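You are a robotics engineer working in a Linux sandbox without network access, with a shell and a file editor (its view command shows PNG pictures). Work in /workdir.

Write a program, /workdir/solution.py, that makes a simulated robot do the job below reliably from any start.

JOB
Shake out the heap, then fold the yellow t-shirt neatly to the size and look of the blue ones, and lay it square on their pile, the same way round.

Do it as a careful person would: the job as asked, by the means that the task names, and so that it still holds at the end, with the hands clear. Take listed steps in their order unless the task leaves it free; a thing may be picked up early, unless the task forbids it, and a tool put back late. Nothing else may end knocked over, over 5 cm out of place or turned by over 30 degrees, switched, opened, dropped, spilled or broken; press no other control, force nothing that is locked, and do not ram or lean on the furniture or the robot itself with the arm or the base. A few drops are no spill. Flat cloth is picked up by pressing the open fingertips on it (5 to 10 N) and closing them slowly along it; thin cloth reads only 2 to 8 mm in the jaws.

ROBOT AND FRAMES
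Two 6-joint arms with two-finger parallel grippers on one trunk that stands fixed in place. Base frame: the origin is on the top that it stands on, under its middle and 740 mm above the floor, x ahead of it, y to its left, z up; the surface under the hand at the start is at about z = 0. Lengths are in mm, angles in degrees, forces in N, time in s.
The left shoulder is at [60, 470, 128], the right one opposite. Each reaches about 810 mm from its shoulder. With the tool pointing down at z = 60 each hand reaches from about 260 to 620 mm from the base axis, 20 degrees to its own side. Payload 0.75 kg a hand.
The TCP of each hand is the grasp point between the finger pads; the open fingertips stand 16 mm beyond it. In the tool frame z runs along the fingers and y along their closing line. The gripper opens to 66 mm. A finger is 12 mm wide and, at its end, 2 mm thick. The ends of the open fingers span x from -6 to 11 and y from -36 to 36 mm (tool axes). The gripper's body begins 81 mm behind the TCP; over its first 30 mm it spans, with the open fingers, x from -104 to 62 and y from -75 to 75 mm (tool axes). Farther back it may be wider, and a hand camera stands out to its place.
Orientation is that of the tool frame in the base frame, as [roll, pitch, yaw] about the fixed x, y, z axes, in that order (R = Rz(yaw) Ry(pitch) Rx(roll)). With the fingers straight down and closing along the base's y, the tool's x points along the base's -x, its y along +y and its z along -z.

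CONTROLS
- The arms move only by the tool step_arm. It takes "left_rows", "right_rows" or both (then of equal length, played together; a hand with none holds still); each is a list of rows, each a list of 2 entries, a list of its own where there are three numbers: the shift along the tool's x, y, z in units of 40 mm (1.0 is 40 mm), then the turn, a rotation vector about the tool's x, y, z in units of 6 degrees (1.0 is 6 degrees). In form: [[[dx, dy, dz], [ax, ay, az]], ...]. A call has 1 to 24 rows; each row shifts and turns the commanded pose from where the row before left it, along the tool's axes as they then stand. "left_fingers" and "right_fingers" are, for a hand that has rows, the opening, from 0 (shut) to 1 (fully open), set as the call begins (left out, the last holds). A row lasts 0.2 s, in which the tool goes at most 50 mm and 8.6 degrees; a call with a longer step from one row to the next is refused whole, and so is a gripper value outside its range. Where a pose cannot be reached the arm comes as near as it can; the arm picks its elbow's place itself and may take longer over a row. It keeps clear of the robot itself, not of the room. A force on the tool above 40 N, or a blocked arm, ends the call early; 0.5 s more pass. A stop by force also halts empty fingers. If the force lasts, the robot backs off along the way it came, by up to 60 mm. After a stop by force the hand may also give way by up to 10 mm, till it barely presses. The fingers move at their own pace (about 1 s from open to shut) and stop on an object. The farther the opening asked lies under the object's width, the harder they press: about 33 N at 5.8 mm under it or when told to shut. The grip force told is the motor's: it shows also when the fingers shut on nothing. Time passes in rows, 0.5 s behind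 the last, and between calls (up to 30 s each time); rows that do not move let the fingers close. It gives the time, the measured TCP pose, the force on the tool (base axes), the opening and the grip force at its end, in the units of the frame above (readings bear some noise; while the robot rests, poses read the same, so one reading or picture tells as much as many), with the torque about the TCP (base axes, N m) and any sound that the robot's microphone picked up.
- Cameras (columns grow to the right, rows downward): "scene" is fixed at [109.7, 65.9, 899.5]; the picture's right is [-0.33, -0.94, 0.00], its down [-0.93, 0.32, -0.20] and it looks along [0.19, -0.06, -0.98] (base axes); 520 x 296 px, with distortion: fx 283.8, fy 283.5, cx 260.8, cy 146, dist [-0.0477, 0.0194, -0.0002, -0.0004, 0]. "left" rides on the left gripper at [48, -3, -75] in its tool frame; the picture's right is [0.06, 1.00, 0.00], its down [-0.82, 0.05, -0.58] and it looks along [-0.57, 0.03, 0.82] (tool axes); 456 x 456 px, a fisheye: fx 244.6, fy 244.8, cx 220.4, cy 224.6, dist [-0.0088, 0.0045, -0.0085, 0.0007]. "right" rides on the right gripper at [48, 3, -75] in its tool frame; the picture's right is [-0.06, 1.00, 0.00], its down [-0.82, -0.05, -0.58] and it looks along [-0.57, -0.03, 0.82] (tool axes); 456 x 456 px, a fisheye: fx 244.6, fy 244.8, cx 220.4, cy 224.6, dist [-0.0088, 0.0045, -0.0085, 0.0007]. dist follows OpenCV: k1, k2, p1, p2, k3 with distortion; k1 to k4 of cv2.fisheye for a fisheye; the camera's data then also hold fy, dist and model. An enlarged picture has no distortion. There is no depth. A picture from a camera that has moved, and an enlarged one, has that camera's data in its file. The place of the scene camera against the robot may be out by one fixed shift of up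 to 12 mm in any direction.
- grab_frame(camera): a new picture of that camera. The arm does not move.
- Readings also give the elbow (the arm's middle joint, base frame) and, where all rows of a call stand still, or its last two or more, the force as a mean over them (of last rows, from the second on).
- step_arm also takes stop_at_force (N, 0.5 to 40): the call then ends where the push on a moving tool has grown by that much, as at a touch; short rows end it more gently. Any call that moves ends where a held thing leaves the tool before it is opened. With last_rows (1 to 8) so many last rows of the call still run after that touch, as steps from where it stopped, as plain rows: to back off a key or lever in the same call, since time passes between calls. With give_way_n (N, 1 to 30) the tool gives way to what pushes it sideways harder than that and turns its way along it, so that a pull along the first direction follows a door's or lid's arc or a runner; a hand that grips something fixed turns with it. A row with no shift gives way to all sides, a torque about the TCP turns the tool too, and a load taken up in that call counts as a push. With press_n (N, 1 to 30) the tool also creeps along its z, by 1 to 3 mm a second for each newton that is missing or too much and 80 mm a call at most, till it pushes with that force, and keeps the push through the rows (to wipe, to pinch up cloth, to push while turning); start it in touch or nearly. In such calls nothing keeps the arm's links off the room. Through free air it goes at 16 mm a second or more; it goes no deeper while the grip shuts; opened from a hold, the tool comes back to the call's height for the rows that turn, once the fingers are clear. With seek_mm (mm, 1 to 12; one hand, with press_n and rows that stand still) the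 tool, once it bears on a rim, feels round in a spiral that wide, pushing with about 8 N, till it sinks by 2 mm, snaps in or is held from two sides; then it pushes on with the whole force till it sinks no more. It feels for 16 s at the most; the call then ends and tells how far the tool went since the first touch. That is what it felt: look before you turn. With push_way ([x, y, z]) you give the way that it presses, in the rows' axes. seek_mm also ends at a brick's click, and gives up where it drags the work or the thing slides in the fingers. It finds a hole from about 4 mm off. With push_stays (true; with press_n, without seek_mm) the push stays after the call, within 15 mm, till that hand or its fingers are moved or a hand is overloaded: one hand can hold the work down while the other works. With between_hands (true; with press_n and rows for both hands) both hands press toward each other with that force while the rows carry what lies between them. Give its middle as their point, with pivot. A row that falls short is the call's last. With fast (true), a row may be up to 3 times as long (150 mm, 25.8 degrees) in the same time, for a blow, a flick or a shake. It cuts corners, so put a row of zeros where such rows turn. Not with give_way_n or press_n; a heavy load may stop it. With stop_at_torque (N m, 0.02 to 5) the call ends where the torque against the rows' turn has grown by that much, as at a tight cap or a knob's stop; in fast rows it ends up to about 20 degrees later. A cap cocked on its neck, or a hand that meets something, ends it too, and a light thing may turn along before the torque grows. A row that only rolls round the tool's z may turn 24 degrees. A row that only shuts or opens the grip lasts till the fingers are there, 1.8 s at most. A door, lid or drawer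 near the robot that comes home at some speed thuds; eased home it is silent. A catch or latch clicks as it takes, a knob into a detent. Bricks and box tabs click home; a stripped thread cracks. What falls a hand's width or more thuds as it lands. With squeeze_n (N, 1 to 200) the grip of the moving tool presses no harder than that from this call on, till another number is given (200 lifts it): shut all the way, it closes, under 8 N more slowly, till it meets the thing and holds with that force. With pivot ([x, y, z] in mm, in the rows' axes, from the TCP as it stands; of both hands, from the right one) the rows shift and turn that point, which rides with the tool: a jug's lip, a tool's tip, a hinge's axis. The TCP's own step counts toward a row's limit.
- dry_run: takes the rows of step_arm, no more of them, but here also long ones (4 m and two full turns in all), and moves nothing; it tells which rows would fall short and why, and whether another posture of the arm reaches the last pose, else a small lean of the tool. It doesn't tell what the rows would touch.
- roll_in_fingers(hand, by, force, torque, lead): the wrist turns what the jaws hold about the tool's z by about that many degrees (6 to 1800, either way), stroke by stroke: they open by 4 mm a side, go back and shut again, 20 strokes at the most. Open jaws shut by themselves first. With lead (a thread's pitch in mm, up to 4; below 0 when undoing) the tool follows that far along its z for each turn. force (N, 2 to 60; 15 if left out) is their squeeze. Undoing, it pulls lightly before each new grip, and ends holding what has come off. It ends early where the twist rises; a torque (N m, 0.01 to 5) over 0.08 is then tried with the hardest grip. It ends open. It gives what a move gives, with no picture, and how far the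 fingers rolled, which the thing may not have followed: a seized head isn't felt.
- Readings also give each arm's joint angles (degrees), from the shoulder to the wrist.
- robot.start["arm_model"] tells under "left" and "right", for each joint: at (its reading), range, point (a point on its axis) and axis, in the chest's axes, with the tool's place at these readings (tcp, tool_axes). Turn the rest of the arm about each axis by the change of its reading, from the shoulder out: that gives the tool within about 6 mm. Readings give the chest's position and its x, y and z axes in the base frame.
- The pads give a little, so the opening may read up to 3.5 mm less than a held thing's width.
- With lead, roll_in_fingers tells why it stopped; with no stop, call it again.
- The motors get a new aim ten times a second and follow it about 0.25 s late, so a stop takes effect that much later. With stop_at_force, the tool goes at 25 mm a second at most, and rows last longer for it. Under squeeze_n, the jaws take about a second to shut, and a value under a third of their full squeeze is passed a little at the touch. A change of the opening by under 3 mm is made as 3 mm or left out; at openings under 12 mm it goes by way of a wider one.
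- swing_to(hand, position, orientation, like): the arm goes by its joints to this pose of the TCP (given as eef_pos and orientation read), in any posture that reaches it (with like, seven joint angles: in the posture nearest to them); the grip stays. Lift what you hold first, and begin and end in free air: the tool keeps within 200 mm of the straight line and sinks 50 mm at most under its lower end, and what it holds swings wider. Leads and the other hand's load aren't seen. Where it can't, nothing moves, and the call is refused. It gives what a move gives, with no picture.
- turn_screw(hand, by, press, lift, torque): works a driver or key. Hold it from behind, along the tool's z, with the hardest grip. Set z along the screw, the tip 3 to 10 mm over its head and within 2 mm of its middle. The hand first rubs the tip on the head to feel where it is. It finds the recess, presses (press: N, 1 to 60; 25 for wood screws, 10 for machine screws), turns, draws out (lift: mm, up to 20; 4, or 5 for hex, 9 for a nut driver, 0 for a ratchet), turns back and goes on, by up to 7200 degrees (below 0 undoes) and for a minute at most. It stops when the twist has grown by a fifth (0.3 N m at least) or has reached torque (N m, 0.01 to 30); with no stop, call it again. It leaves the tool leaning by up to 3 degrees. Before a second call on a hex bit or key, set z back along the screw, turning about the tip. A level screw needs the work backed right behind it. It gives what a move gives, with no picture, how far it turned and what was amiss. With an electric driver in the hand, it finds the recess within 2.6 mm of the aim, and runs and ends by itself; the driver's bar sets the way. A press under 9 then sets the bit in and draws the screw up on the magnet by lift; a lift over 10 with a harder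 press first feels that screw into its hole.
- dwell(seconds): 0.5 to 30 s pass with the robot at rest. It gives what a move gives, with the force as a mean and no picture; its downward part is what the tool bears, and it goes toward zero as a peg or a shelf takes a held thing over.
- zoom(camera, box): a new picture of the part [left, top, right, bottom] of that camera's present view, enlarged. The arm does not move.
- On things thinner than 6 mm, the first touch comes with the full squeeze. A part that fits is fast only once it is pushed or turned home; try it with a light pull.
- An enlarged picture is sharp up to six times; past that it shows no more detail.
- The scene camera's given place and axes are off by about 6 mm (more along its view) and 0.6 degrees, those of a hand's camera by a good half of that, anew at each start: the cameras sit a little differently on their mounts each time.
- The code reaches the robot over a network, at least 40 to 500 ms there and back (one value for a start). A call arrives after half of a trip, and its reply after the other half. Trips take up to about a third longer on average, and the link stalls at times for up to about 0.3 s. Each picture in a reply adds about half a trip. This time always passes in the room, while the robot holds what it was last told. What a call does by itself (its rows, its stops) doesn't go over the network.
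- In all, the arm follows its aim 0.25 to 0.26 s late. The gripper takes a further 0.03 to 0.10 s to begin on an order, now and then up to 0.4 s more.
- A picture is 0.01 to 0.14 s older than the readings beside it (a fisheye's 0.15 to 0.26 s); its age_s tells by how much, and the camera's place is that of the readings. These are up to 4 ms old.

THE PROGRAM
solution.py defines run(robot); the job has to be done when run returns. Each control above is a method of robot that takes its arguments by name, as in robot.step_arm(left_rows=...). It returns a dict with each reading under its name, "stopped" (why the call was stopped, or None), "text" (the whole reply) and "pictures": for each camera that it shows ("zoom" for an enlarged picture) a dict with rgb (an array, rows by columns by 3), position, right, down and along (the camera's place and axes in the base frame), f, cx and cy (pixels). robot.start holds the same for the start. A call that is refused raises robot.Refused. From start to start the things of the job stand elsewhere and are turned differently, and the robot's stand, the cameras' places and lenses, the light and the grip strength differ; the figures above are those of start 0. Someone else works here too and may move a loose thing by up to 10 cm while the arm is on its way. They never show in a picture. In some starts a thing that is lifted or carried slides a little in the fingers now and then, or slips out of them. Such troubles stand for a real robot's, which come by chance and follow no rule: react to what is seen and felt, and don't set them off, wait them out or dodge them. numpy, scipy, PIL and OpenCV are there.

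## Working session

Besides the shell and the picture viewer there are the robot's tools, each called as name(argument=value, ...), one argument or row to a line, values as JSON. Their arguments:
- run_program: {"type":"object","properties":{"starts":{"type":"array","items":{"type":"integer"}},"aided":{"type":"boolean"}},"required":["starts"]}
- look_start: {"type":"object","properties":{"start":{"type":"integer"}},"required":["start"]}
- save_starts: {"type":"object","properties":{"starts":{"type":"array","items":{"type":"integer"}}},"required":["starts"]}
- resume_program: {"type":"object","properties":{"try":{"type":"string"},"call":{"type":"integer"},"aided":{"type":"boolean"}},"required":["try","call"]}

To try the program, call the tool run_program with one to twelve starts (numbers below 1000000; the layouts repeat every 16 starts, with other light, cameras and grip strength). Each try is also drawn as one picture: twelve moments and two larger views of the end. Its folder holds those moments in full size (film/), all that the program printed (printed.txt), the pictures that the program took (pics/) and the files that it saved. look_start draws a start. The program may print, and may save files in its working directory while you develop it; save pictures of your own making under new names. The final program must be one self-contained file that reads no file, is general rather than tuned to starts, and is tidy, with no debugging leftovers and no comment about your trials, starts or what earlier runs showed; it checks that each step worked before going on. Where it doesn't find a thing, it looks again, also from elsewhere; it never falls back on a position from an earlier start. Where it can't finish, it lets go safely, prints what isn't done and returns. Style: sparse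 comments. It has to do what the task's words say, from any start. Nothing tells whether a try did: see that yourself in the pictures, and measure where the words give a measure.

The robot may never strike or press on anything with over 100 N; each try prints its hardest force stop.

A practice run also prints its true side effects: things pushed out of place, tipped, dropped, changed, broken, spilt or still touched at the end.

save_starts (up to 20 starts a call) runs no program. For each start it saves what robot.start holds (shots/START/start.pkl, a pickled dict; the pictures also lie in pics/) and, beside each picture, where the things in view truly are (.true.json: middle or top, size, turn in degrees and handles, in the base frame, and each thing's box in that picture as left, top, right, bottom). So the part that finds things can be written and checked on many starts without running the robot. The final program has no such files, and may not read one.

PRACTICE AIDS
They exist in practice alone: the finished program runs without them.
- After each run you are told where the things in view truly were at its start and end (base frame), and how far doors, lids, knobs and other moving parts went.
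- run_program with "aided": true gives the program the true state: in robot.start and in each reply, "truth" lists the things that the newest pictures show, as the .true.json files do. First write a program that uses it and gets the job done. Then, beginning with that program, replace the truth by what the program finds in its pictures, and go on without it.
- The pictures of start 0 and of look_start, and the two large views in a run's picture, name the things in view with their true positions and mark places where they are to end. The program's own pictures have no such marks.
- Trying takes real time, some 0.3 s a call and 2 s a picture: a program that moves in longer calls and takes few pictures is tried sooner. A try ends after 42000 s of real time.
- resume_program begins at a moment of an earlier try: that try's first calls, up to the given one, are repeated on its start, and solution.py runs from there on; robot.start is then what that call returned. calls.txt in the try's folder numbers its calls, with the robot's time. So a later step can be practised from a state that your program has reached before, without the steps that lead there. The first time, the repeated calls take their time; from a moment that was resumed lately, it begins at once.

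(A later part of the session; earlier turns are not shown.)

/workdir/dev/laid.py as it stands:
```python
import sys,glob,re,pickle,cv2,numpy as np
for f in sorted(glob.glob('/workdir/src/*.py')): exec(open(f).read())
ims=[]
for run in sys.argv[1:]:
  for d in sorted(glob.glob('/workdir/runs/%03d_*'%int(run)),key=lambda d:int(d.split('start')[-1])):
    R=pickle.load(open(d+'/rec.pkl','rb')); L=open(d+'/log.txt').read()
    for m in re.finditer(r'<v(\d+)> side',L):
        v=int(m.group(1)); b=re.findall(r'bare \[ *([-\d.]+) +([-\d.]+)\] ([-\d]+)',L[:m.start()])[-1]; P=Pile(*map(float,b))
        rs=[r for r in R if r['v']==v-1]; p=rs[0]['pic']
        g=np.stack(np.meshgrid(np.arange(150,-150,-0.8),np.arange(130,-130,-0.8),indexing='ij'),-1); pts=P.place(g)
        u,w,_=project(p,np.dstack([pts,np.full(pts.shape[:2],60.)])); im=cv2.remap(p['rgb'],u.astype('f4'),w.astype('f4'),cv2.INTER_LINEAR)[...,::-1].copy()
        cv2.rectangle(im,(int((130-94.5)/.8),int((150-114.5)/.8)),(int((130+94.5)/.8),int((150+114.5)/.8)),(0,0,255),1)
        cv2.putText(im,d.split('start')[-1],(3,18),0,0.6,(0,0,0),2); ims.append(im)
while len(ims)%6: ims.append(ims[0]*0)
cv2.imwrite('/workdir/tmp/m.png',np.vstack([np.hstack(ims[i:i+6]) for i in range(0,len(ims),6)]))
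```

```bash
cd /workdir; python3 dev/cal.py 51; python3 dev/laid.py 51; python3 dev/story.py 51 | cut -c1-400
```

```text
start n packet first_x first_y last_x last_y back front right left cx cy len scene
[[176   1 223  -2  11  -2  11  10  17   4  20  13  12 238   1]
 [176   1 222   7  11   7  11   8   5   6   3   7   4 229   1]
 [178   1 218  -1   7  -1   7   4  -1   8   6   1   7 227   1]
 [179   1 215 -12   0 -12   0  -2  -2   8   0  -2   4 231   1]
 [180   1 218  -6   7  -6   7  -1  -2   8   5  -2   7 230   1]
 [181   2 217 -10  25  -6   5  -1  -5  -2  19  -3   9 227   1]
 [181   1 220  -3   9  -3   9   0  -3  12   6  -1   9 227   1]
 [182   1 218  -3   8  -3   8   3   7   5  13   5   9 235   1]
 [183   2 219  -7  17  -5   6  -2  -6   1  11  -4   6 228   1]
 [186   1 218 -11   0 -11   0  13   1 -15 -22   7 -19 219   0]
 [187   1 221  -3   2  -3   2   1   7  -4   0   4  -2 237   1]
 [187   1 224  -6   6  -6   6   9  14   9  10  12   9 236   1]
 [188   2 220 -18  -2 -10  -2  -8   3  -7   2  -2  -3 242   1]
 [190   1 219 -13  10 -13  10  13  -1   0  -8   6  -4 217   0]
 [191   1 219  -8   0  -8   0  -3  -2  -5   3  -2  -1 232   1]]
[183.    1.2 219.4  -6.3   7.4  -5.5   5.2   2.9   2.4   1.9   4.5   2.7   3.2 230.4   0.9]
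[ 4.7  0.4  2.3  6.   6.9  5.1  4.3  6.1  6.4  7.2 10.   5.4  7.5  6.5  0.3]
cx-lastx 8.11763156325094 6.414320621719407 cy-lasty -2.0390053449692265 6.162032266683223 len-packet 11.032663283830153 5.935312925185004
== 176 end t 732.4 
   v02 t3 fit0.412 -- (293,-41,42,-0,0) w4.6 rope396 w2.4 
   v06 t62 fit0.857 -- (191,72,219,45,58) lay358 w3.2/3.0 
   v10 t95 fit0.954 FU (252,32,267,-1,131) lay386 w3.5/3.5 
   v14 t128 fit0.968 F- (242,121,276,1,77) w2.7 
   t152 <v17> strip 442 [187, 173, 166] 5.5 w3.5/3.5 
   t184 <v25> half 223 [190, 184] 0.9 -80 push 90 162 10 
   t200 <v29> half 223 [190, 184] 1.3 -80 w6.5/4.6 
   t239 <v36> laid [0.92 0.73 0.72 0.2  0.15 1.16 1.08 0.09] [([289.0, -186.0, 31.0 !, but its collar is off the middle w0.0 !d stacked: the left hand has not got all t w0.0 !d stacked: the left hand has not got all t w0.0 !d stacked: the left hand has not got all t w0.0 !d stacked: the left hand has not got all t w1.4 push 270 156 -14 
   v44 t380 fit0.647 -- (417,241,262,180,0) w3.2 rope396 w3.2 
   v48 t436 fit0.878 -- (89,95,302,333,7) lay327 w3.0/4.1 
   v52 t471 fit0.679 -U (278,-7,230,183,-8) w3.0 rope436 w3.0 
   v56 t526 fit0.887 -- (138,113,231,38,16) lay354 w3.0/3.5 
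   v60 t556 fit0.969 FU (263,46,268,-2,153) lay387 w6.8/2.2 !the right hand has not got all the cloth 
   v64 t579 fit0.96 FU (265,43,270,356,145) lay391 w3.2/3.5 
   v68 t605 fit0.967 F- (247,127,278,-0,86) w7.3 
   t634 <v71> strip 441 [188, 176, 166] 2.5 w3.0/3.0 
   t663 <v79> half 222 [186, 180] 1.8 -78 push 90 156 14 
   t679 <v83> half 222 [186, 180] 1.6 -78 w5.9/5.7 
   t718 <v90> laid [0.37 0.1  0.5  0.14 0.07 0.42 0.68 0.11] [([285.0, -197.0, 31.0 push 270 156 -5
== 178 end t 483.8 
   v02 t3 fit0.405 -- (311,-118,210,180,0) w3.6 rope440 w4.6 
   v06 t62 fit0.932 -- (211,94,356,271,94) lay435 STOP:stopped in row 1 (left hand): the held t w6.6/3.3 
   v10 t100 fit0.949 -- (202,105,211,51,63) lay358 w3.6/3.0 
   v14 t136 fit0.845 -U (304,16,253,158,103) lay384 w3.0/3.6 
   v18 t168 fit0.88 -U (210,46,276,-14,81) w8.2 rope471 w3.3 
   v22 t228 fit0.951 -- (212,97,208,48,49) lay359 STOP:stopped in row 4 (right hand): the held  w2.3/3.0 
   v26 t260 fit0.889 -U (260,47,264,5,133) lay315 w4.0/2.3 
   v30 t291 fit0.95 F- (270,-4,271,354,162) lay368 w6.6/3.0 
   v34 t321 fit0.966 FU (263,18,265,-1,153) lay389 w4.0/3.0 
   v38 t353 fit0.965 F- (248,117,276,362,89) w2.6 
   t383 <v41> strip 442 [188, 177, 162] 2.7 w4.3/3.6 
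   t411 <v49> half 218 [187, 185] 3.7 -79 push 90 192 -23 
   t428 <v53> half 218 [187, 185] 3.8 -79 w7.9/6.6 
   t468 <v60> laid [0.4  0.07 0.49 0.32 0.11 0.32 0.53 0.15] [([263.0, -164.0, 31.0 push 270 204 18
== 179 end t 254.5 
   v02 t3 fit0.385 -- (264,-53,211,180,-0) w3.9 rope454 w3.3 
   v06 t62 fit0.924 -- (226,97,206,49,74) lay361 w3.9/7.8 
   v10 t99 fit0.964 FU (255,110,273,-3,131) lay383 w3.3/7.5 
   v14 t132 fit0.965 F- (237,126,277,-0,75) w3.3 
   t156 <v17> strip 439 [165, 159, 161] 3.2 w3.6/3.6 
   t185 <v25> half 215 [172, 170] 1.9 -74 push 90 102 -6 
   t200 <v29> half 215 [172, 170] 1.9 -74 w6.9/6.0 
   t240 <v36> laid [0.41 0.36 0.5  0.32 0.16 0.11 0.23 0.08] [([306.0, -203.0, 31.0 push 270 96 9
== 180 end t 224.0 
   v02 t3 fit0.358 -- (167,109,33,180,-0) w3.6 rope433 w3.8 
   v06 t54 fit0.927 -- (176,106,218,46,56) lay363 STOP:stopped in row 1 (right hand): the held  w2.1/2.8 
   v10 t84 fit0.954 FU (262,48,262,362,155) lay379 STOP:stopped in row 2 (right hand): the held  w3.4/3.4 
   v14 t111 fit0.97 F- (249,119,279,360,91) w3.4 
   t135 <v17> strip 439 [176, 163, 164] 3.9 w4.3/2.8 
   t159 <v25> half 218 [180, 174] 1.5 -76 push 90 162 -24 
   t174 <v29> half 218 [180, 174] 1.7 -76 w6.0/6.9 
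   t210 <v36> laid [0.35 0.12 0.51 0.14 0.09 0.32 0.17 0.09] [([281.0, -186.0, 31.0 push 270 162 24
== 181 end t 629.8 
   v02 t2 fit0.357 -- (148,73,235,0,-0) w3.1 rope433 w3.8 
   v06 t54 fit0.92 -- (168,93,225,41,43) lay357 w3.5/3.8 
   v10 t83 fit0.964 FU (261,16,263,1,141) lay382 w3.1/3.1 
   v14 t106 fit0.965 F- (248,101,276,360,83) w2.8 
   t127 <v17> strip 437 [178, 172, 171] 3.2 w3.1/3.1 
   t151 <v25> half 217 [187, 183] 0.8 -75 push 90 150 22 
   t165 <v29> half 217 [187, 183] 0.8 -75 w6.3/6.3 
   t210 <v37> laid [0.89 0.95 0.66 0.21 0.35 0.11 0.34 0.18] [([300.0, -190.0, 31.0 !, but its size is off w5.2 push 270 150 -22 
   v41 t254 fit0.662 -- (457,297,75,1,1) w8.8 rope384 w3.8 
   v45 t306 fit0.768 -- (70,89,103,178,4) w2.4 rope441 w3.1 
   v49 t356 fit0.932 -- (206,95,134,130,63) w3.1 rope446 w3.1 
   v53 t406 fit0.87 -- (159,97,225,40,27) lay341 w3.5/3.1 
   v57 t435 fit0.927 -U (249,33,260,5,122) lay360 w3.1/3.5 
   v61 t463 fit0.967 F- (266,9,265,0,143) lay368 w3.1/8.0 
   v65 t492 fit0.97 FU (252,28,271,355,132) lay389 STOP:stopped in row 2 (left hand): the held t w3.1/3.5 
   v69 t518 fit0.975 F- (249,103,276,2,85) w2.8 
   t544 <v72> strip 441 [175, 174, 166] 1.8 w3.5/2.8 
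   t569 <v80> half 220 [184, 181] 1.9 -79 push 90 150 14 
   t583 <v84> half 220 [184, 181] 1.9 -79 w5.9/6.3 
   t617 <v91> laid [0.56 0.28 0.35 0.28 0.16 0.11 0.4  0.14] [([297.0, -186.0, 31.0 push 270 162 -19
== 182 end t 320.6 
   v02 t2 fit0.359 -- (315,-9,56,0,-0) w3.0 rope425 w3.3 
   v06 t56 fit0.765 -- (169,87,222,42,40) w3.0 rope455 w3.6 
   v10 t107 fit0.939 -U (200,122,215,49,55) lay353 w2.4/8.4 
   v14 t140 fit0.92 -- (225,62,261,4,105) lay327 w2.7/7.5 
   v18 t173 fit0.961 FU (252,74,266,359,135) lay380 w3.3/6.9 
   v22 t204 fit0.958 F- (254,137,273,2,78) w3.0 
   t227 <v25> strip 435 [188, 171, 163] 6.2 w3.3/3.0 
   t252 <v33> half 218 [189, 178] 4.8 -86 push 90 138 41 
   t268 <v37> half 218 [189, 178] 4.8 -86 w6.9/6.0 
   t307 <v44> laid [0.66 0.39 0.62 0.29 0.23 0.63 0.32 0.13] [([303.0, -200.0, 31.0 push 270 132 -40
== 183 end t 260.2 
   v02 t3 fit0.393 -- (332,-79,41,-0,0) w4.7 rope417 w3.2 
   v06 t68 fit0.912 -- (173,101,222,47,52) lay361 w3.2/3.2 
   v10 t100 fit0.957 FU (259,33,264,360,133) lay379 w3.1/3.2 
   v14 t127 fit0.969 F- (261,111,279,-1,93) w2.2 
   t151 <v17> strip 437 [182, 174, 172] 4.0 w3.2/3.1 
   t180 <v25> half 219 [184, 181] 0.8 -74 push 90 252 -8 
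   t197 <v29> half 219 [184, 181] 0.9 -74 w6.8/5.4 
   t244 <v37> laid [0.53 0.35 0.6  0.39 0.09 0.11 0.21 0.19] [([272.0, -163.0, 31.0 push 270 264 8
== 186 end t 307.4 
   v03 t8 fit0.0 -- (99,-59,74,179,-0) w4.1 rope448 w3.2 
   v07 t62 fit0.94 -- (174,124,218,45,60) lay370 w2.9/7.5 
   v11 t102 fit0.954 FU (253,68,269,-2,144) lay387 w3.2/2.0 !the right hand has not got all the cloth 
   v15 t119 fit0.956 FU (256,68,270,355,140) lay387 w3.2/2.0 !the right hand has not got all the cloth 
   v19 t137 fit0.953 FU (257,69,269,356,140) lay393 w3.2/2.6 
   v23 t162 fit0.955 F- (236,137,279,-0,86) w2.9 
   t186 <v26> strip 441 [166, 163, 166] 5.5 w2.6/2.9 
   t217 <v34> half 218 [170, 172] 1.1 -76 push 90 144 -35 
   t244 <v39> half 218 [170, 172] 1.2 -76 w6.1/6.1 
   t288 <v46> laid [0.46 0.6  0.55 0.36 0.13 0.42 0.37 0.18] [([276.0, -190.0, 31.0 push 270 144 39
== 187 end t 642.5 
   v02 t3 fit0.369 -- (198,17,232,0,-0) w3.0 rope452 w3.0 
   v06 t59 fit0.949 -- (178,95,218,44,58) lay368 w3.3/8.7 
   v10 t91 fit0.96 FU (254,35,273,-5,145) lay393 STOP:stopped in row 1 (right hand): the held  w3.3/3.9 
   v14 t126 fit0.96 F- (239,109,279,-1,86) STOP:stopped in row 3 (left hand): the held t w3.0 
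   t151 <v17> strip 443 [178, 167, 165] 3.1 w3.6/3.0 
   t182 <v25> half 222 [179, 176] 1.1 -76 push 90 264 24 
   t199 <v29> half 221 [179, 176] 0.8 -76 w6.3/5.7 
   t234 <v36> laid [0.34 0.27 0.67 0.21 0.23 0.95 0.37 0.3 ] [([309.0, -170.0, 31.0 !, but its collar is off the middle STOP:stopped in row 2 (left hand): the held t w3.9 push 270 258 -15 
   v40 t284 fit0.705 -- (463,259,343,80,8) w7.2 rope419 w3.0 
   v44 t344 fit0.797 -- (79,94,270,-0,-0) w3.6 rope437 STOP:stopped in row 3 (right hand): the held  w3.9 
   v48 t397 fit0.93 -- (234,88,354,267,102) lay453 STOP:stopped in row 4 (left hand): the held t w7.2/2.7 
   v52 t434 fit0.845 -U (185,87,216,43,45) lay360 w2.7/2.4 
   v56 t467 fit0.938 F- (248,18,264,6,128) lay367 w3.0/3.0 
   v60 t491 fit0.961 FU (246,29,270,-2,145) lay391 w6.9/6.9 
   v64 t521 fit0.964 F- (234,107,278,1,87) w3.0 
   t544 <v67> strip 441 [179, 167, 160] 3.3 w3.0/3.0 
   t570 <v75> half 224 [180, 175] 1.1 -74 push 90 258 15 
   t587 <v79> half 224 [180, 175] 1.0 -74 w6.3/5.7 
   t628 <v86> laid [0.64 0.18 0.65 0.34 0.12 0.32 0.55 0.11] [([292.0, -181.0, 31.0 push 270 252 -15
== 188 end t 284.8 
   v02 t3 fit0.406 -- (304,-49,44,0,-0) w3.9 rope443 w3.4 
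   v06 t64 fit0.926 -- (252,78,206,48,74) lay372 STOP:stopped in row 1 (right hand): the held  w3.2/3.1 
   v10 t97 fit0.958 FU (257,56,271,357,135) lay389 w3.0/3.2 
   v14 t127 fit0.96 F- (268,118,273,1,88) w3.0 
   t153 <v17> strip 444 [177, 167, 161] 2.6 w3.2/3.3 
   t181 <v25> half 220 [179, 180] 2.3 -81 push 90 216 39 
   t200 <v29> half 220 [178, 180] 2.3 -81 w6.3/6.0 
   t249 <v37> laid [0.46 0.57 0.83 0.19 0.24 0.32 0.03 0.13] [([316.0, -156.0, 31.0 push 270 216 -32 push 90 18 -2 push 90 18 -2
== 190 end t 277.7 
   v03 t7 fit0.406 -- (169,99,218,-0,0) w3.3 rope427 w4.4 
   v07 t61 fit0.947 -- (201,94,-6,273,93) lay429 w4.2/3.4 
   v11 t91 fit0.954 -- (187,116,213,49,58) lay356 w3.6/8.5 
   v15 t122 fit0.937 FU (242,49,264,3,125) lay376 w3.4/3.3 
   v19 t148 fit0.968 F- (244,128,275,1,86) w3.4 
   t170 <v22> strip 437 [182, 168, 161] 3.8 w3.1/3.5 
   t195 <v30> half 219 [184, 178] 2.1 -74 push 90 150 18 
   t220 <v35> half 219 [184, 178] 2.0 -74 w6.3/6.2 
   t260 <v42> laid [0.9  0.59 0.51 0.44 0.25 0.21 0.33 0.22] [([304.0, -204.0, 31.0 push 270 150 -9
== 191 end t 474.3 
   v02 t3 fit0.376 -- (178,174,262,248,-9) w7.8 rope413 w3.6 
   v06 t62 fit0.894 -- (194,82,215,46,52) lay359 w3.3/8.1 
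   v10 t97 fit0.97 FU (246,71,270,355,142) lay383 w3.3/3.6 
   v14 t125 fit0.969 F- (235,116,280,-1,83) w3.0 
   t149 <v17> strip 439 [180, 174, 176] 7.9 !d stacked: the sides are not folded neatly 
   v19 t150 fit0.875 -- (321,117,101,-2,10) w4.5 rope373 w3.9 
   v23 t211 fit0.849 -- (251,122,137,354,-16) STOP:stopped in row 2 (left hand): the held t w2.7 rope394 w3.9 
   v27 t266 fit0.93 -- (179,111,285,345,73) lay333 STOP:stopped in row 2 (left hand): the held t w4.8/3.3 
   v31 t297 fit0.968 F- (236,85,268,359,131) lay362 w2.1/3.9 
   v35 t329 fit0.966 FU (260,71,269,356,144) lay384 w3.3/2.7 
   v39 t356 fit0.978 F- (236,112,277,2,85) w3.0 
   t380 <v42> strip 443 [186, 175, 169] 10.2 w3.9/3.3 
   t406 <v50> half 219 [180, 184] 2.2 -80 push 90 120 0 
   t423 <v54> half 219 [180, 184] 2.2 -80 w6.9/6.9 
   t461 <v61> laid [0.26 0.47 0.59 0.11 0.13 0.95 0.06 0.01] [([238.0, -177.0, 31.0 push 270 114 7
```

View /workdir/tmp/m.png

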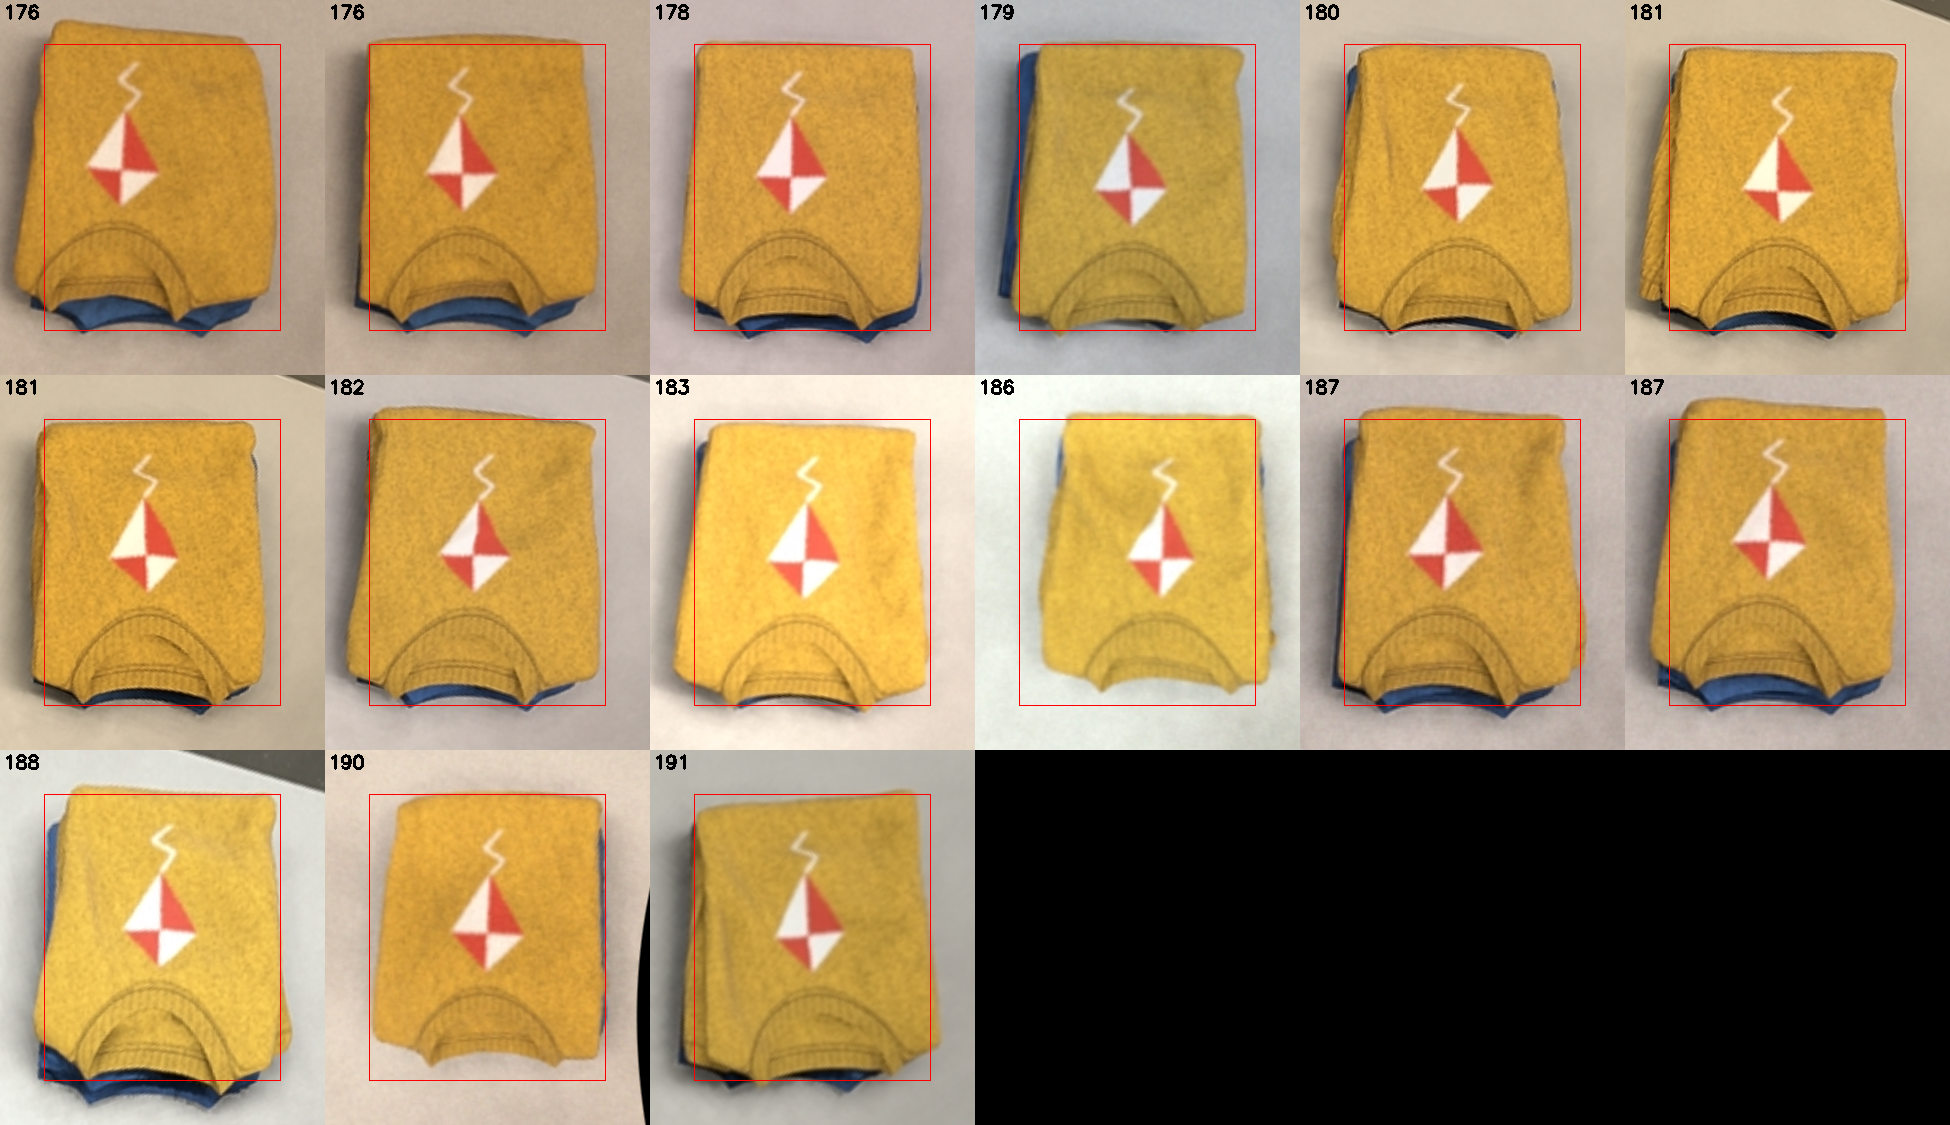

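```bash
cd /workdir; sed -n '/<v36> laid/,/<v44>/p' runs/051_start176/log.txt | cut -c1-220 | head -90; cat src/e_open.py
```

```text
<v36> laid [0.92 0.73 0.72 0.2  0.15 1.16 1.08 0.09] [([289.0, -186.0, 31.0], 11.0), ([278.0, -197.0, 10.0], 8.0)]
    truth {'own_corners': [[229, -263, 50], [215, -131, 46], [277, -225, 72], [252, -182, 54]], 'neck': [201, -172, 43], 'lies_open': 0.28, 'top_z': 81, 'corners': [[416, -227, 56], [401, -82, 59], [193, -95, 41], [220, 
SETBACK , but its collar is off the middle
  [122 t=243.9 +3] 18r  L[ 206 -130  103] F[-3  9 -1] w39.7 g0.1 
<v37> sight left [ 212. -116.] [-6.13594295  3.78816633] 0.95 [-8.9 -3.8  0.2]
  [124 t=245.8 +8] 3r  L[ 204 -122   73] F[-2  5  0] w39.7 g0.1 
  [125 t=247.4 +31] 4r P L[ 204 -123   64] F[-2 12  3] w39.7 g0.1 
  [126 t=248.8 +31] 3r P L[ 204 -125   64] F[-3 12  6] w39.4 g0.1 
  [127 t=251.9 +68] 5r P L[ 207 -128   60] F[-2  8  8] w7.3 g0.1 
  [128 t=257.9 +92] 2r  L[ 209 -128   60] F[-2 11  7] w0.0 g10.3 
  [129 t=260.1 +27] 2r  L[ 190 -133   62] F[-6  9  7] w39.4 g0.1 R[ 257 -499  224] F[ 0  0 -1] w40.0 g0.2 
  [130 t=264.1 +19] 16r  L[266 489 180] F[-4 -1 -2] w40.0 g0.0 
SETBACK d stacked: the left hand has not got all the cloth
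  [132 t=268.9 +3] 18r  L[ 212 -137  103] F[ 0 -1  2] w40.0 g0.0 
<v38> sight left [ 211. -114.] [-1.99725907 -0.10467191] 0.945 [-2.8 -7.6  0.2]
  [134 t=271.1 +9] 4r  L[ 208 -117   66] F[-2 12  0] w40.0 g0.1 
  [135 t=272.6 +26] 4r P L[ 209 -119   63] F[-3 14  7] w40.0 g0.1 
  [136 t=274.0 +28] 3r P L[ 209 -120   63] F[-3 13  8] w40.0 g0.0 
  [137 t=276.6 +51] 5r P L[ 218 -120   61] F[0 5 7] w7.0 g0.6 
  [138 t=282.6 +106] 2r  L[ 218 -120   60] F[0 7 7] w0.0 g12.1 
  [139 t=284.2 +32] 2r  L[ 198 -125   62] F[-4  8  8] w39.7 g0.1 R[ 257 -499  224] F[ 0  1 -1] w40.0 g0.0 
  [140 t=288.2 +20] 16r  L[266 486 178] F[-4 -1 -3] w40.0 g0.1 
SETBACK d stacked: the left hand has not got all the cloth
  [142 t=293.1 +3] 18r  L[ 202 -137   99] F[-3 12 -2] w40.0 g0.1 
<v39> sight left [ 207. -116.] [1.99725907 0.10467191] 0.942 [-0.8 -7.5  0.2]
  [144 t=295.2 +6] 4r  L[ 199 -121   66] F[-2 12  0] w40.0 g0.0 
  [145 t=296.9 +26] 4r P L[ 201 -125   62] F[-3 10  6] w40.0 g0.1 
  [146 t=298.2 +24] 3r P L[ 201 -126   62] F[-3 12  7] w40.0 g0.0 
  [147 t=300.8 +48] 5r P L[ 209 -126   60] F[0 1 9] w7.6 g0.8 
  [148 t=306.8 +96] 2r  L[ 212 -127   60] F[ 1 -4  9] w0.0 g9.5 
  [149 t=308.4 +21] 2r  L[ 192 -131   61] F[ 0 -6 12] w39.7 g0.2 R[ 257 -499  224] F[0 2 1] w40.0 g0.1 
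  [150 t=312.4 +16] 16r  L[262 488 175] F[-3 -1 -3] w40.0 g0.0 
SETBACK d stacked: the left hand has not got all the cloth
  [152 t=317.3 +3] 18r  L[ 200 -141   98] F[-2  9 -1] w40.0 g0.0 
<v40> sight left [ 204. -122.] [ 0.10467191 -1.99725907] 0.946 [-2.8 -7.6  0.2]
  [154 t=319.4 +5] 4r  L[ 197 -125   65] F[-3 11 -1] w40.0 g0.2 
  [155 t=321.0 +21] 4r P L[ 198 -128   62] F[-3 13  7] w40.0 g0.0 
  [156 t=322.4 +19] 3r P L[ 198 -130   62] F[-2 12  7] w39.7 g0.1 
  [157 t=325.5 +47] 5r P L[ 203 -132   59] F[0 7 7] w6.5 g0.0 
  [158 t=331.5 +79] 2r  L[ 205 -131   59] F[0 4 7] w0.0 g15.4 
  [159 t=333.3 +24] 2r  L[ 186 -135   60] F[-4  8  8] w39.7 g0.0 R[ 257 -499  224] F[0 0 0] w40.0 g0.0 
  [160 t=337.3 +21] 16r  L[262 491 180] F[-4  0 -3] w40.0 g0.0 
SETBACK d stacked: the left hand has not got all the cloth
  [162 t=342.1 +3] 18r  L[ 202 -147  101] F[-1  3  1] w40.0 g0.0 
<v41> sight left [ 203. -129.] [0. 0.] 0.943 [-2.9 -5.6  0.2]
  [164 t=344.2 +5] 4r  L[ 198 -132   70] F[ 0 -1  2] w40.0 g0.1 
  [165 t=345.9 +17] 4r P L[ 199 -134   63] F[-2  8  6] w40.0 g0.1 
  [166 t=347.3 +17] 3r P L[ 199 -134   63] F[-2  7  8] w40.0 g0.1 
  [167 t=349.9 +37] 5r P L[ 205 -134   60] F[-1 10  9] w6.8 g0.4 
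  [168 t=351.3 +23] 2r  L[ 206 -135   60] F[-1  9  8] w1.4 g25.8 
  [169 t=354.7 +32] 13r  L[ 183 -110  524] F[-2  8 -8] w1.1 g25.6 
  [170 t=357.3 +15] 9r F L[ 182 -111  528] F[ 0  6 -5] w1.1 g25.6 
  [171 t=362.3 +27] 21r  L[414 457  38] F[-6 -1  1] w1.1 g25.7 
  [172 t=363.9 +7] 2r  L[416 457  37] F[-5  0 -1] w39.2 g0.0 R[ 257 -499  224] F[0 1 0] w40.0 g0.1 
  [173 t=365.7 +2] 5r  L[271 490 176] F[ 4 -1  2] w39.2 g0.1 
<v42> pile [ 304. -197.] 14 0.956 1.0 [([293.0, -193.0, 31.0], 16.0), ([281.0, -203.0, 10.0], 12.0)]
push 270 156 -14
  [176 t=370.1 +2] 11r  R[263 -41 109] F[ -4 -12  -2] w65.9 g0.1 
  [178 t=372.7 +1] 7r  R[265 -38  21] F[2 3 2] w65.9 g0.0 
  [179 t=376.1 +4] 13r  R[ 319 -241   16] F[3 6 1] w65.9 g0.2 
  [180 t=377.7 +2] 4r  R[ 321 -214  141] F[ 0 -1 -4] w65.9 g0.0 
  [181 t=380.3 +1] 9r  R[ 255 -500  220] F[ 0  0 -4] w65.9 g0.1 
<v43> pile [ 317. -353.] 2 0.951 1.0 [([307.0, -348.0, 31.0], 2.0), ([296.0, -351.0, 10.0], 0.0)]
<v44> lie [417. 241. 262. 180.   0.] 0.647 False False [-92. -80.] [([307.0, -348.0, 31.0], 2.0), ([296.0, -351.0, 10.0], 0.0)]


# ---------------------------------------------------------------- opening the shirt out

# Points of the shirt's outline, each with the way that the outline faces there.
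SHOULDER_SEAM = ((138, 49), (0.5, -0.87))
MID_SLEEVE = ((190, 80), (0.55, -0.83))
CUFF_TIP = (SLEEVE_TIP, (1.0, 0.0))
HEM_TIP = (HEM_CORNER, (0.71, 0.71))
# The lines by which the shirt is held: along its side, and along a side's fold.
SIDE_LINE = np.array([(130, 64), (145, 425)], float)
FOLD_LINE = np.array([(91, 45), (81, 423)], float)


class Opener(Handler):
    """Shakes the heap out and lays the shirt face down, collar to the left, its near side folded in."""

    def open_out(self):
        lays, rough_lays, by_fold, correction = 0, 0, False, np.zeros(2)
        for _ in range(12):
            lie = self.lie()
            flat = lie.fit > 0.935 and self.far_side_is_flat(lie)
            face_up = self.shows_print(lie)
            errors = lie.beyond_fold(FOLD_LINE * (-lie.far, 1))
            log("lie", lie.values.round(), round(lie.fit, 3), flat, face_up, errors.round(), self.robot.blues(), view=self.scene, marks=lie.parts()); self.robot.tell()
            if flat and not face_up:
                if np.all(np.abs(errors) < (17, 22)):
                    return lie
                correction = np.clip(correction + 0.6 * errors * by_fold, -18, 18)
            if self.arms.clock() > TIME_LIMIT:
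                break
            by_fold = flat and face_up
            side = lie.fit > 0.78 and (flat or rough_lays < 2) and self.free_pair(lie, SHOULDER_SEAM, 1)
            diagonal = lie.fit > 0.9 and not rough_lays and self.free_pair(lie, CUFF_TIP, -1)
            try:
                if by_fold:
                    self.lay_by_fold(lie, correction)
                elif side:
                    self.lay_by_side(side, shake=lie.fit < 0.935)
                elif diagonal:
                    self.pinch_pair(diagonal)
                    self.spread_slanted(min(distance(*diagonal.values()), 445))
                else:
                    self.shake_out(lie, lays)
                lays, rough_lays = lays + 1, rough_lays + 1 if side and not flat else 0
            except Setback as trouble:
                print("Looking again:", trouble); log("SETBACK", trouble)
                lays = 0
                self.let_go()
        raise Setback("the shirt does not lie open")

    def lie(self):
        self.look()
        lie = fit_lie(self.scene, self.cloth)
        if lie.fit > 0.85:
            self.complete(lie.parts())
        return lie

    def shows_print(self, lie):
        near = np.linalg.norm(self.scene.places - lie.place(PRINT), axis=-1) < 65
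        return np.count_nonzero(self.scene.red() & self.cloth & near) * CELL ** 2 > 60

    @staticmethod
    def far_side_is_flat(lie):
        points = np.array([(-40, 10), (-40, 437), SLEEVE_TIP, HEM_CORNER]) * (lie.far, 1)
        return lie.down[1] < -0.9 and lie.beyond_fold(points).max() < 8

    def find(self, lie, feature, sign):
        """Where to pinch a feature on one side of the shirt, or None where it does not lie free."""
        point, outward = np.multiply(feature, (sign, 1))
        place = lie.place(point)
        outward = unit(lie.place(point + outward) - place)
        steps = self.scene.places[self.cloth] - place
        steps = steps[np.linalg.norm(steps, axis=1) < 70]
        if not len(steps) or not lie.is_clear(point):
            return None
        step = steps[(steps @ outward - (steps @ along(heading(outward) + 90)) ** 2 / 70).argmax()]
        if np.linalg.norm(step) > 58:
            return None
        place, base = self.inside(place + step), SHOULDER["left"][:2]
        return place + unit(place - base) * np.clip(207 - distance(place, base), 0, 40)

    def free_pair(self, lie, feature, hem_side):
        """The feature for the left hand and the hem's corner on its side (1) or the other (-1) for the right, or None."""
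        for sign in sorted((1, -1), key=lambda s: -lie.place(SIDE_LINE * (s, 1))[:, 0].sum()):
            places = {"left": self.find(lie, feature, sign), "right": self.find(lie, HEM_TIP, sign * hem_side)}
            if all(place is not None and self.can_pinch(h, place) for h, place in places.items()):
                arm_lines = [np.linspace(SHOULDER[h][:2], places[h], 20) for h in HANDS]
                if np.linalg.norm(arm_lines[0][:, None] - arm_lines[1], axis=-1).min() > 200:
                    return places
        return None

    def protrusion(self, bias=(0, 0)):
        """The tip of what sticks out farthest from the bulk of the cloth, within the left hand's reach."""
        bulk = ndimage.distance_transform_edt(self.cloth) * CELL
        out = ndimage.distance_transform_edt(bulk < min(45, 0.8 * bulk.max())) + self.scene.places @ bias
        out[~ndimage.binary_erosion(self.scene.seen, iterations=12)] = -np.inf
        for tip in self.scene.places[self.cloth][np.argsort(-out[self.cloth])][::10]:
            if self.can_pinch("left", tip):
                return self.inside(tip)
        raise Setback("the shirt lies out of reach")

    def shake_out(self, lie, lays):
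        """Hang the shirt from a sleeve, then from there and its farthest corner, and lay it down."""
        sleeves = [self.find(lie, MID_SLEEVE, sign) for sign in (1, -1) if lie.fit > 0.78 and abs(lie.values[4]) > 15]
        sleeves = [place for place in sleeves if place is not None and self.can_pinch("left", place)]
        # Once it has been laid down, the corners that were not held lie on its far side.
        bias = 3 * along(25 * (-1) ** lays) * (lays > 0)
        self.trail(max(sleeves, key=lambda place: place[0]) if sleeves else self.protrusion(bias))
        self.spread_slanted(self.persist(self.take_far_end, ["right"]))

    def trail(self, place, floor=0.0, height=0.0):
        """Hang the shirt from one place, shake it and draw it out straight; the left hand keeps hold."""
        arms = self.arms
        centre = self.scene.places[self.cloth].mean(0)
        self.pinch({"left": ridge("left", place, heading(place - centre))}, floor=floor, height=height, travel=140)
        arms.move({"left": [(*place, floor + 130), (230, -60, 420), (190, -115, 540)]}, {"left": -78.0})
        arms.shake(["left"], (130, 40, -25))
        arms.move({"left": [(260, 70, 380), (330, 260, 170), (390, 390, 70), (425, 470, 35)]}, {"left": -20.0})
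        self.check_hold(["left"])

    def take_far_end(self):
        """Pinch the trailed shirt's free end; gives the span between the hands."""
        points, held = self.look(), self.arms.tip("left")[:2]
        end = self.inside(points[np.linalg.norm(points - held, axis=1).argmax()])
        log("rope", end.round(), round(distance(held, end)), view=self.scene, marks=[end]); self.robot.tell()
        if distance(held, end) < 325 or not self.can_pinch("right", end):
            raise Setback("the shirt is still bunched")
        self.pinch({"right": ridge("right", end, heading(held - end))})
        return min(distance(held, end), 505)

    def lay_by_side(self, places, shake):
        pile_edge = (self.pile.place(PILE_OUTLINE) + self.arms.scene_error())[:, 1].max()
        self.lay_by(places, SIDE_LINE, 130, (116, np.clip(pile_edge + 82, -165, -88)), shake)

    def lay_by_fold(self, lie, correction):
        """Turn the shirt face down by its far fold line, so that the side beyond it falls onto the back."""
        top, hem = lie.place((FOLD_LINE + np.outer(correction, (1, 0))) * (lie.far, 1))
        places = {"left": self.edge_along(top + 25 * lie.down, -lie.down) + 17 * lie.down,
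                  "right": self.edge_along(hem - 25 * lie.down, lie.down) - 15 * lie.down}
        if self.pile.gap(places["right"]) < 36:
            return self.shake_out(lie, 1)
        self.lay_by(places, FOLD_LINE, 145, (200, -86), shake=False, least=2.6)

    def lay_by(self, places, line, ahead, end, shake, least=1.4):
        """Hold the shirt by a line from shoulder to hem and lay it out, the shoulder so far ahead, the hem at the end."""
        top, hem = places["left"], places["right"]
        self.pinch_pair(places, least)
        span = np.clip(distance(top, hem) - distance(*line), 0, 12) + line[1, 1] - line[0, 1] - 4
        ends = {"left": np.array([ahead, end[1] + np.sqrt(span ** 2 - (ahead - end[0]) ** 2)]), "right": end}
        turn = wrap(heading(ends["right"] - ends["left"]) - heading(hem - top))
        self.spread(ends, {h: self.arms.yaw[h] + turn for h in HANDS}, shake)

    def pinch_pair(self, places, least=1.4):
        way = heading(places["right"] - places["left"])
        log("lay", *[p.round() for p in places.values()], round(distance(*places.values())), view=self.scene, marks=places.values())
        self.pinch({h: ridge(h, place, way, least) for h, place in places.items()})

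    def spread_slanted(self, span):
        """Shake and lay down the shirt that is held by two opposite corners."""
        slant = np.clip((span - 400) * 1.4, 0, 130)
        self.spread({"left": (110 + slant, np.sqrt(span ** 2 - slant ** 2) - 120), "right": (110, -120)},
                    {"left": -60.0, "right": 70.0}, shake=True)

    def spread(self, ends, yaws, shake):
        """Hang the shirt between the hands, beyond the table's edge, and draw it back over the edge to the ends."""
        arms = self.arms
        ends = {h: end - arms.scene_error() for h, end in ends.items()}
        rise, near = (ends["right"][0] - ends["left"][0]) / 2, (ends["right"][0] + ends["left"][0]) / 2

        def way(*stations):
            return {h: [(x + (ends[h][0] - near) * (1 - up), ends[h][1], z + sign * rise * up)
                        for x, z, up in stations] for h, sign in SIDES.items()}

        lift = way((440, 300, 0.7), (490, 430, 1))
        arms.move({h: [arms.tip(h) + (0, 0, 70)] + lift[h] for h in HANDS}, yaws)
        if shake:
            arms.shake(HANDS, (-120, 0, -20))
        self.check_hold(HANDS)
        arms.move(way((600, 380, 1), (610, 270, 1), (540, 170, 0.7), (near + 190, 75, 0.2), (near + 60, 25, 0),
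                      (near, 11, 0)))
        self.release(dict.fromkeys(HANDS, (-22, 0)), 0.35)
        arms.park()
```

```bash
cd /workdir; cat dev/vs.py; python3 dev/vs.py 51 176 'v(3[6-9]|4[0-4])_' 400
```

```text
import sys,glob,cv2,numpy as np,os,re
# usage: vs.py run [starts|all] [regex] [height]
run=sys.argv[1]
if run=='last': run=sorted(glob.glob('/workdir/runs/*'))[-1].split('/')[-1][:3]
ds=sorted(glob.glob('/workdir/runs/%03d_*'%int(run)),key=lambda d:int(d.split('start')[-1]))
if len(sys.argv)>2 and sys.argv[2]!='all': ds=[d for d in ds if d.split('start')[-1] in sys.argv[2].split(',')]
pat=sys.argv[3] if len(sys.argv)>3 else '.'; h=int(sys.argv[4]) if len(sys.argv)>4 else 260
sl=sys.argv[5] if len(sys.argv)>5 else ':'
W=1990; rows=[]; row=[]; w=0
for d in ds:
    fs=[f for f in sorted(glob.glob(d+'/v[0-9]*.png')) if re.search(pat,os.path.basename(f))]; fs=eval('fs[%s]'%sl)
    for f in fs:
        im=cv2.imread(f)
        if im.shape[:2]==(340,440): im=im[15:315,25:395]
        im=cv2.resize(im,(int(im.shape[1]*h/im.shape[0]),h),interpolation=cv2.INTER_AREA)
        cv2.putText(im,d.split('start')[-1]+' '+os.path.basename(f)[1:-4],(3,13),0,0.45,(0,0,255),1,cv2.LINE_AA)
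        if w+im.shape[1]>W: rows.append(row); row=[]; w=0
        row.append(im); w+=im.shape[1]
    if len(sys.argv)>6 and row: rows.append(row); row=[]; w=0
if row: rows.append(row)
rows=[np.hstack(r) for r in rows]; W=max(r.shape[1] for r in rows)
im=np.vstack([np.pad(r,((0,2),(0,W-r.shape[1]),(0,0))) for r in rows]); cv2.imwrite('/workdir/tmp/m.png',im); print(im.shape)
(1206, 1952, 3)
```

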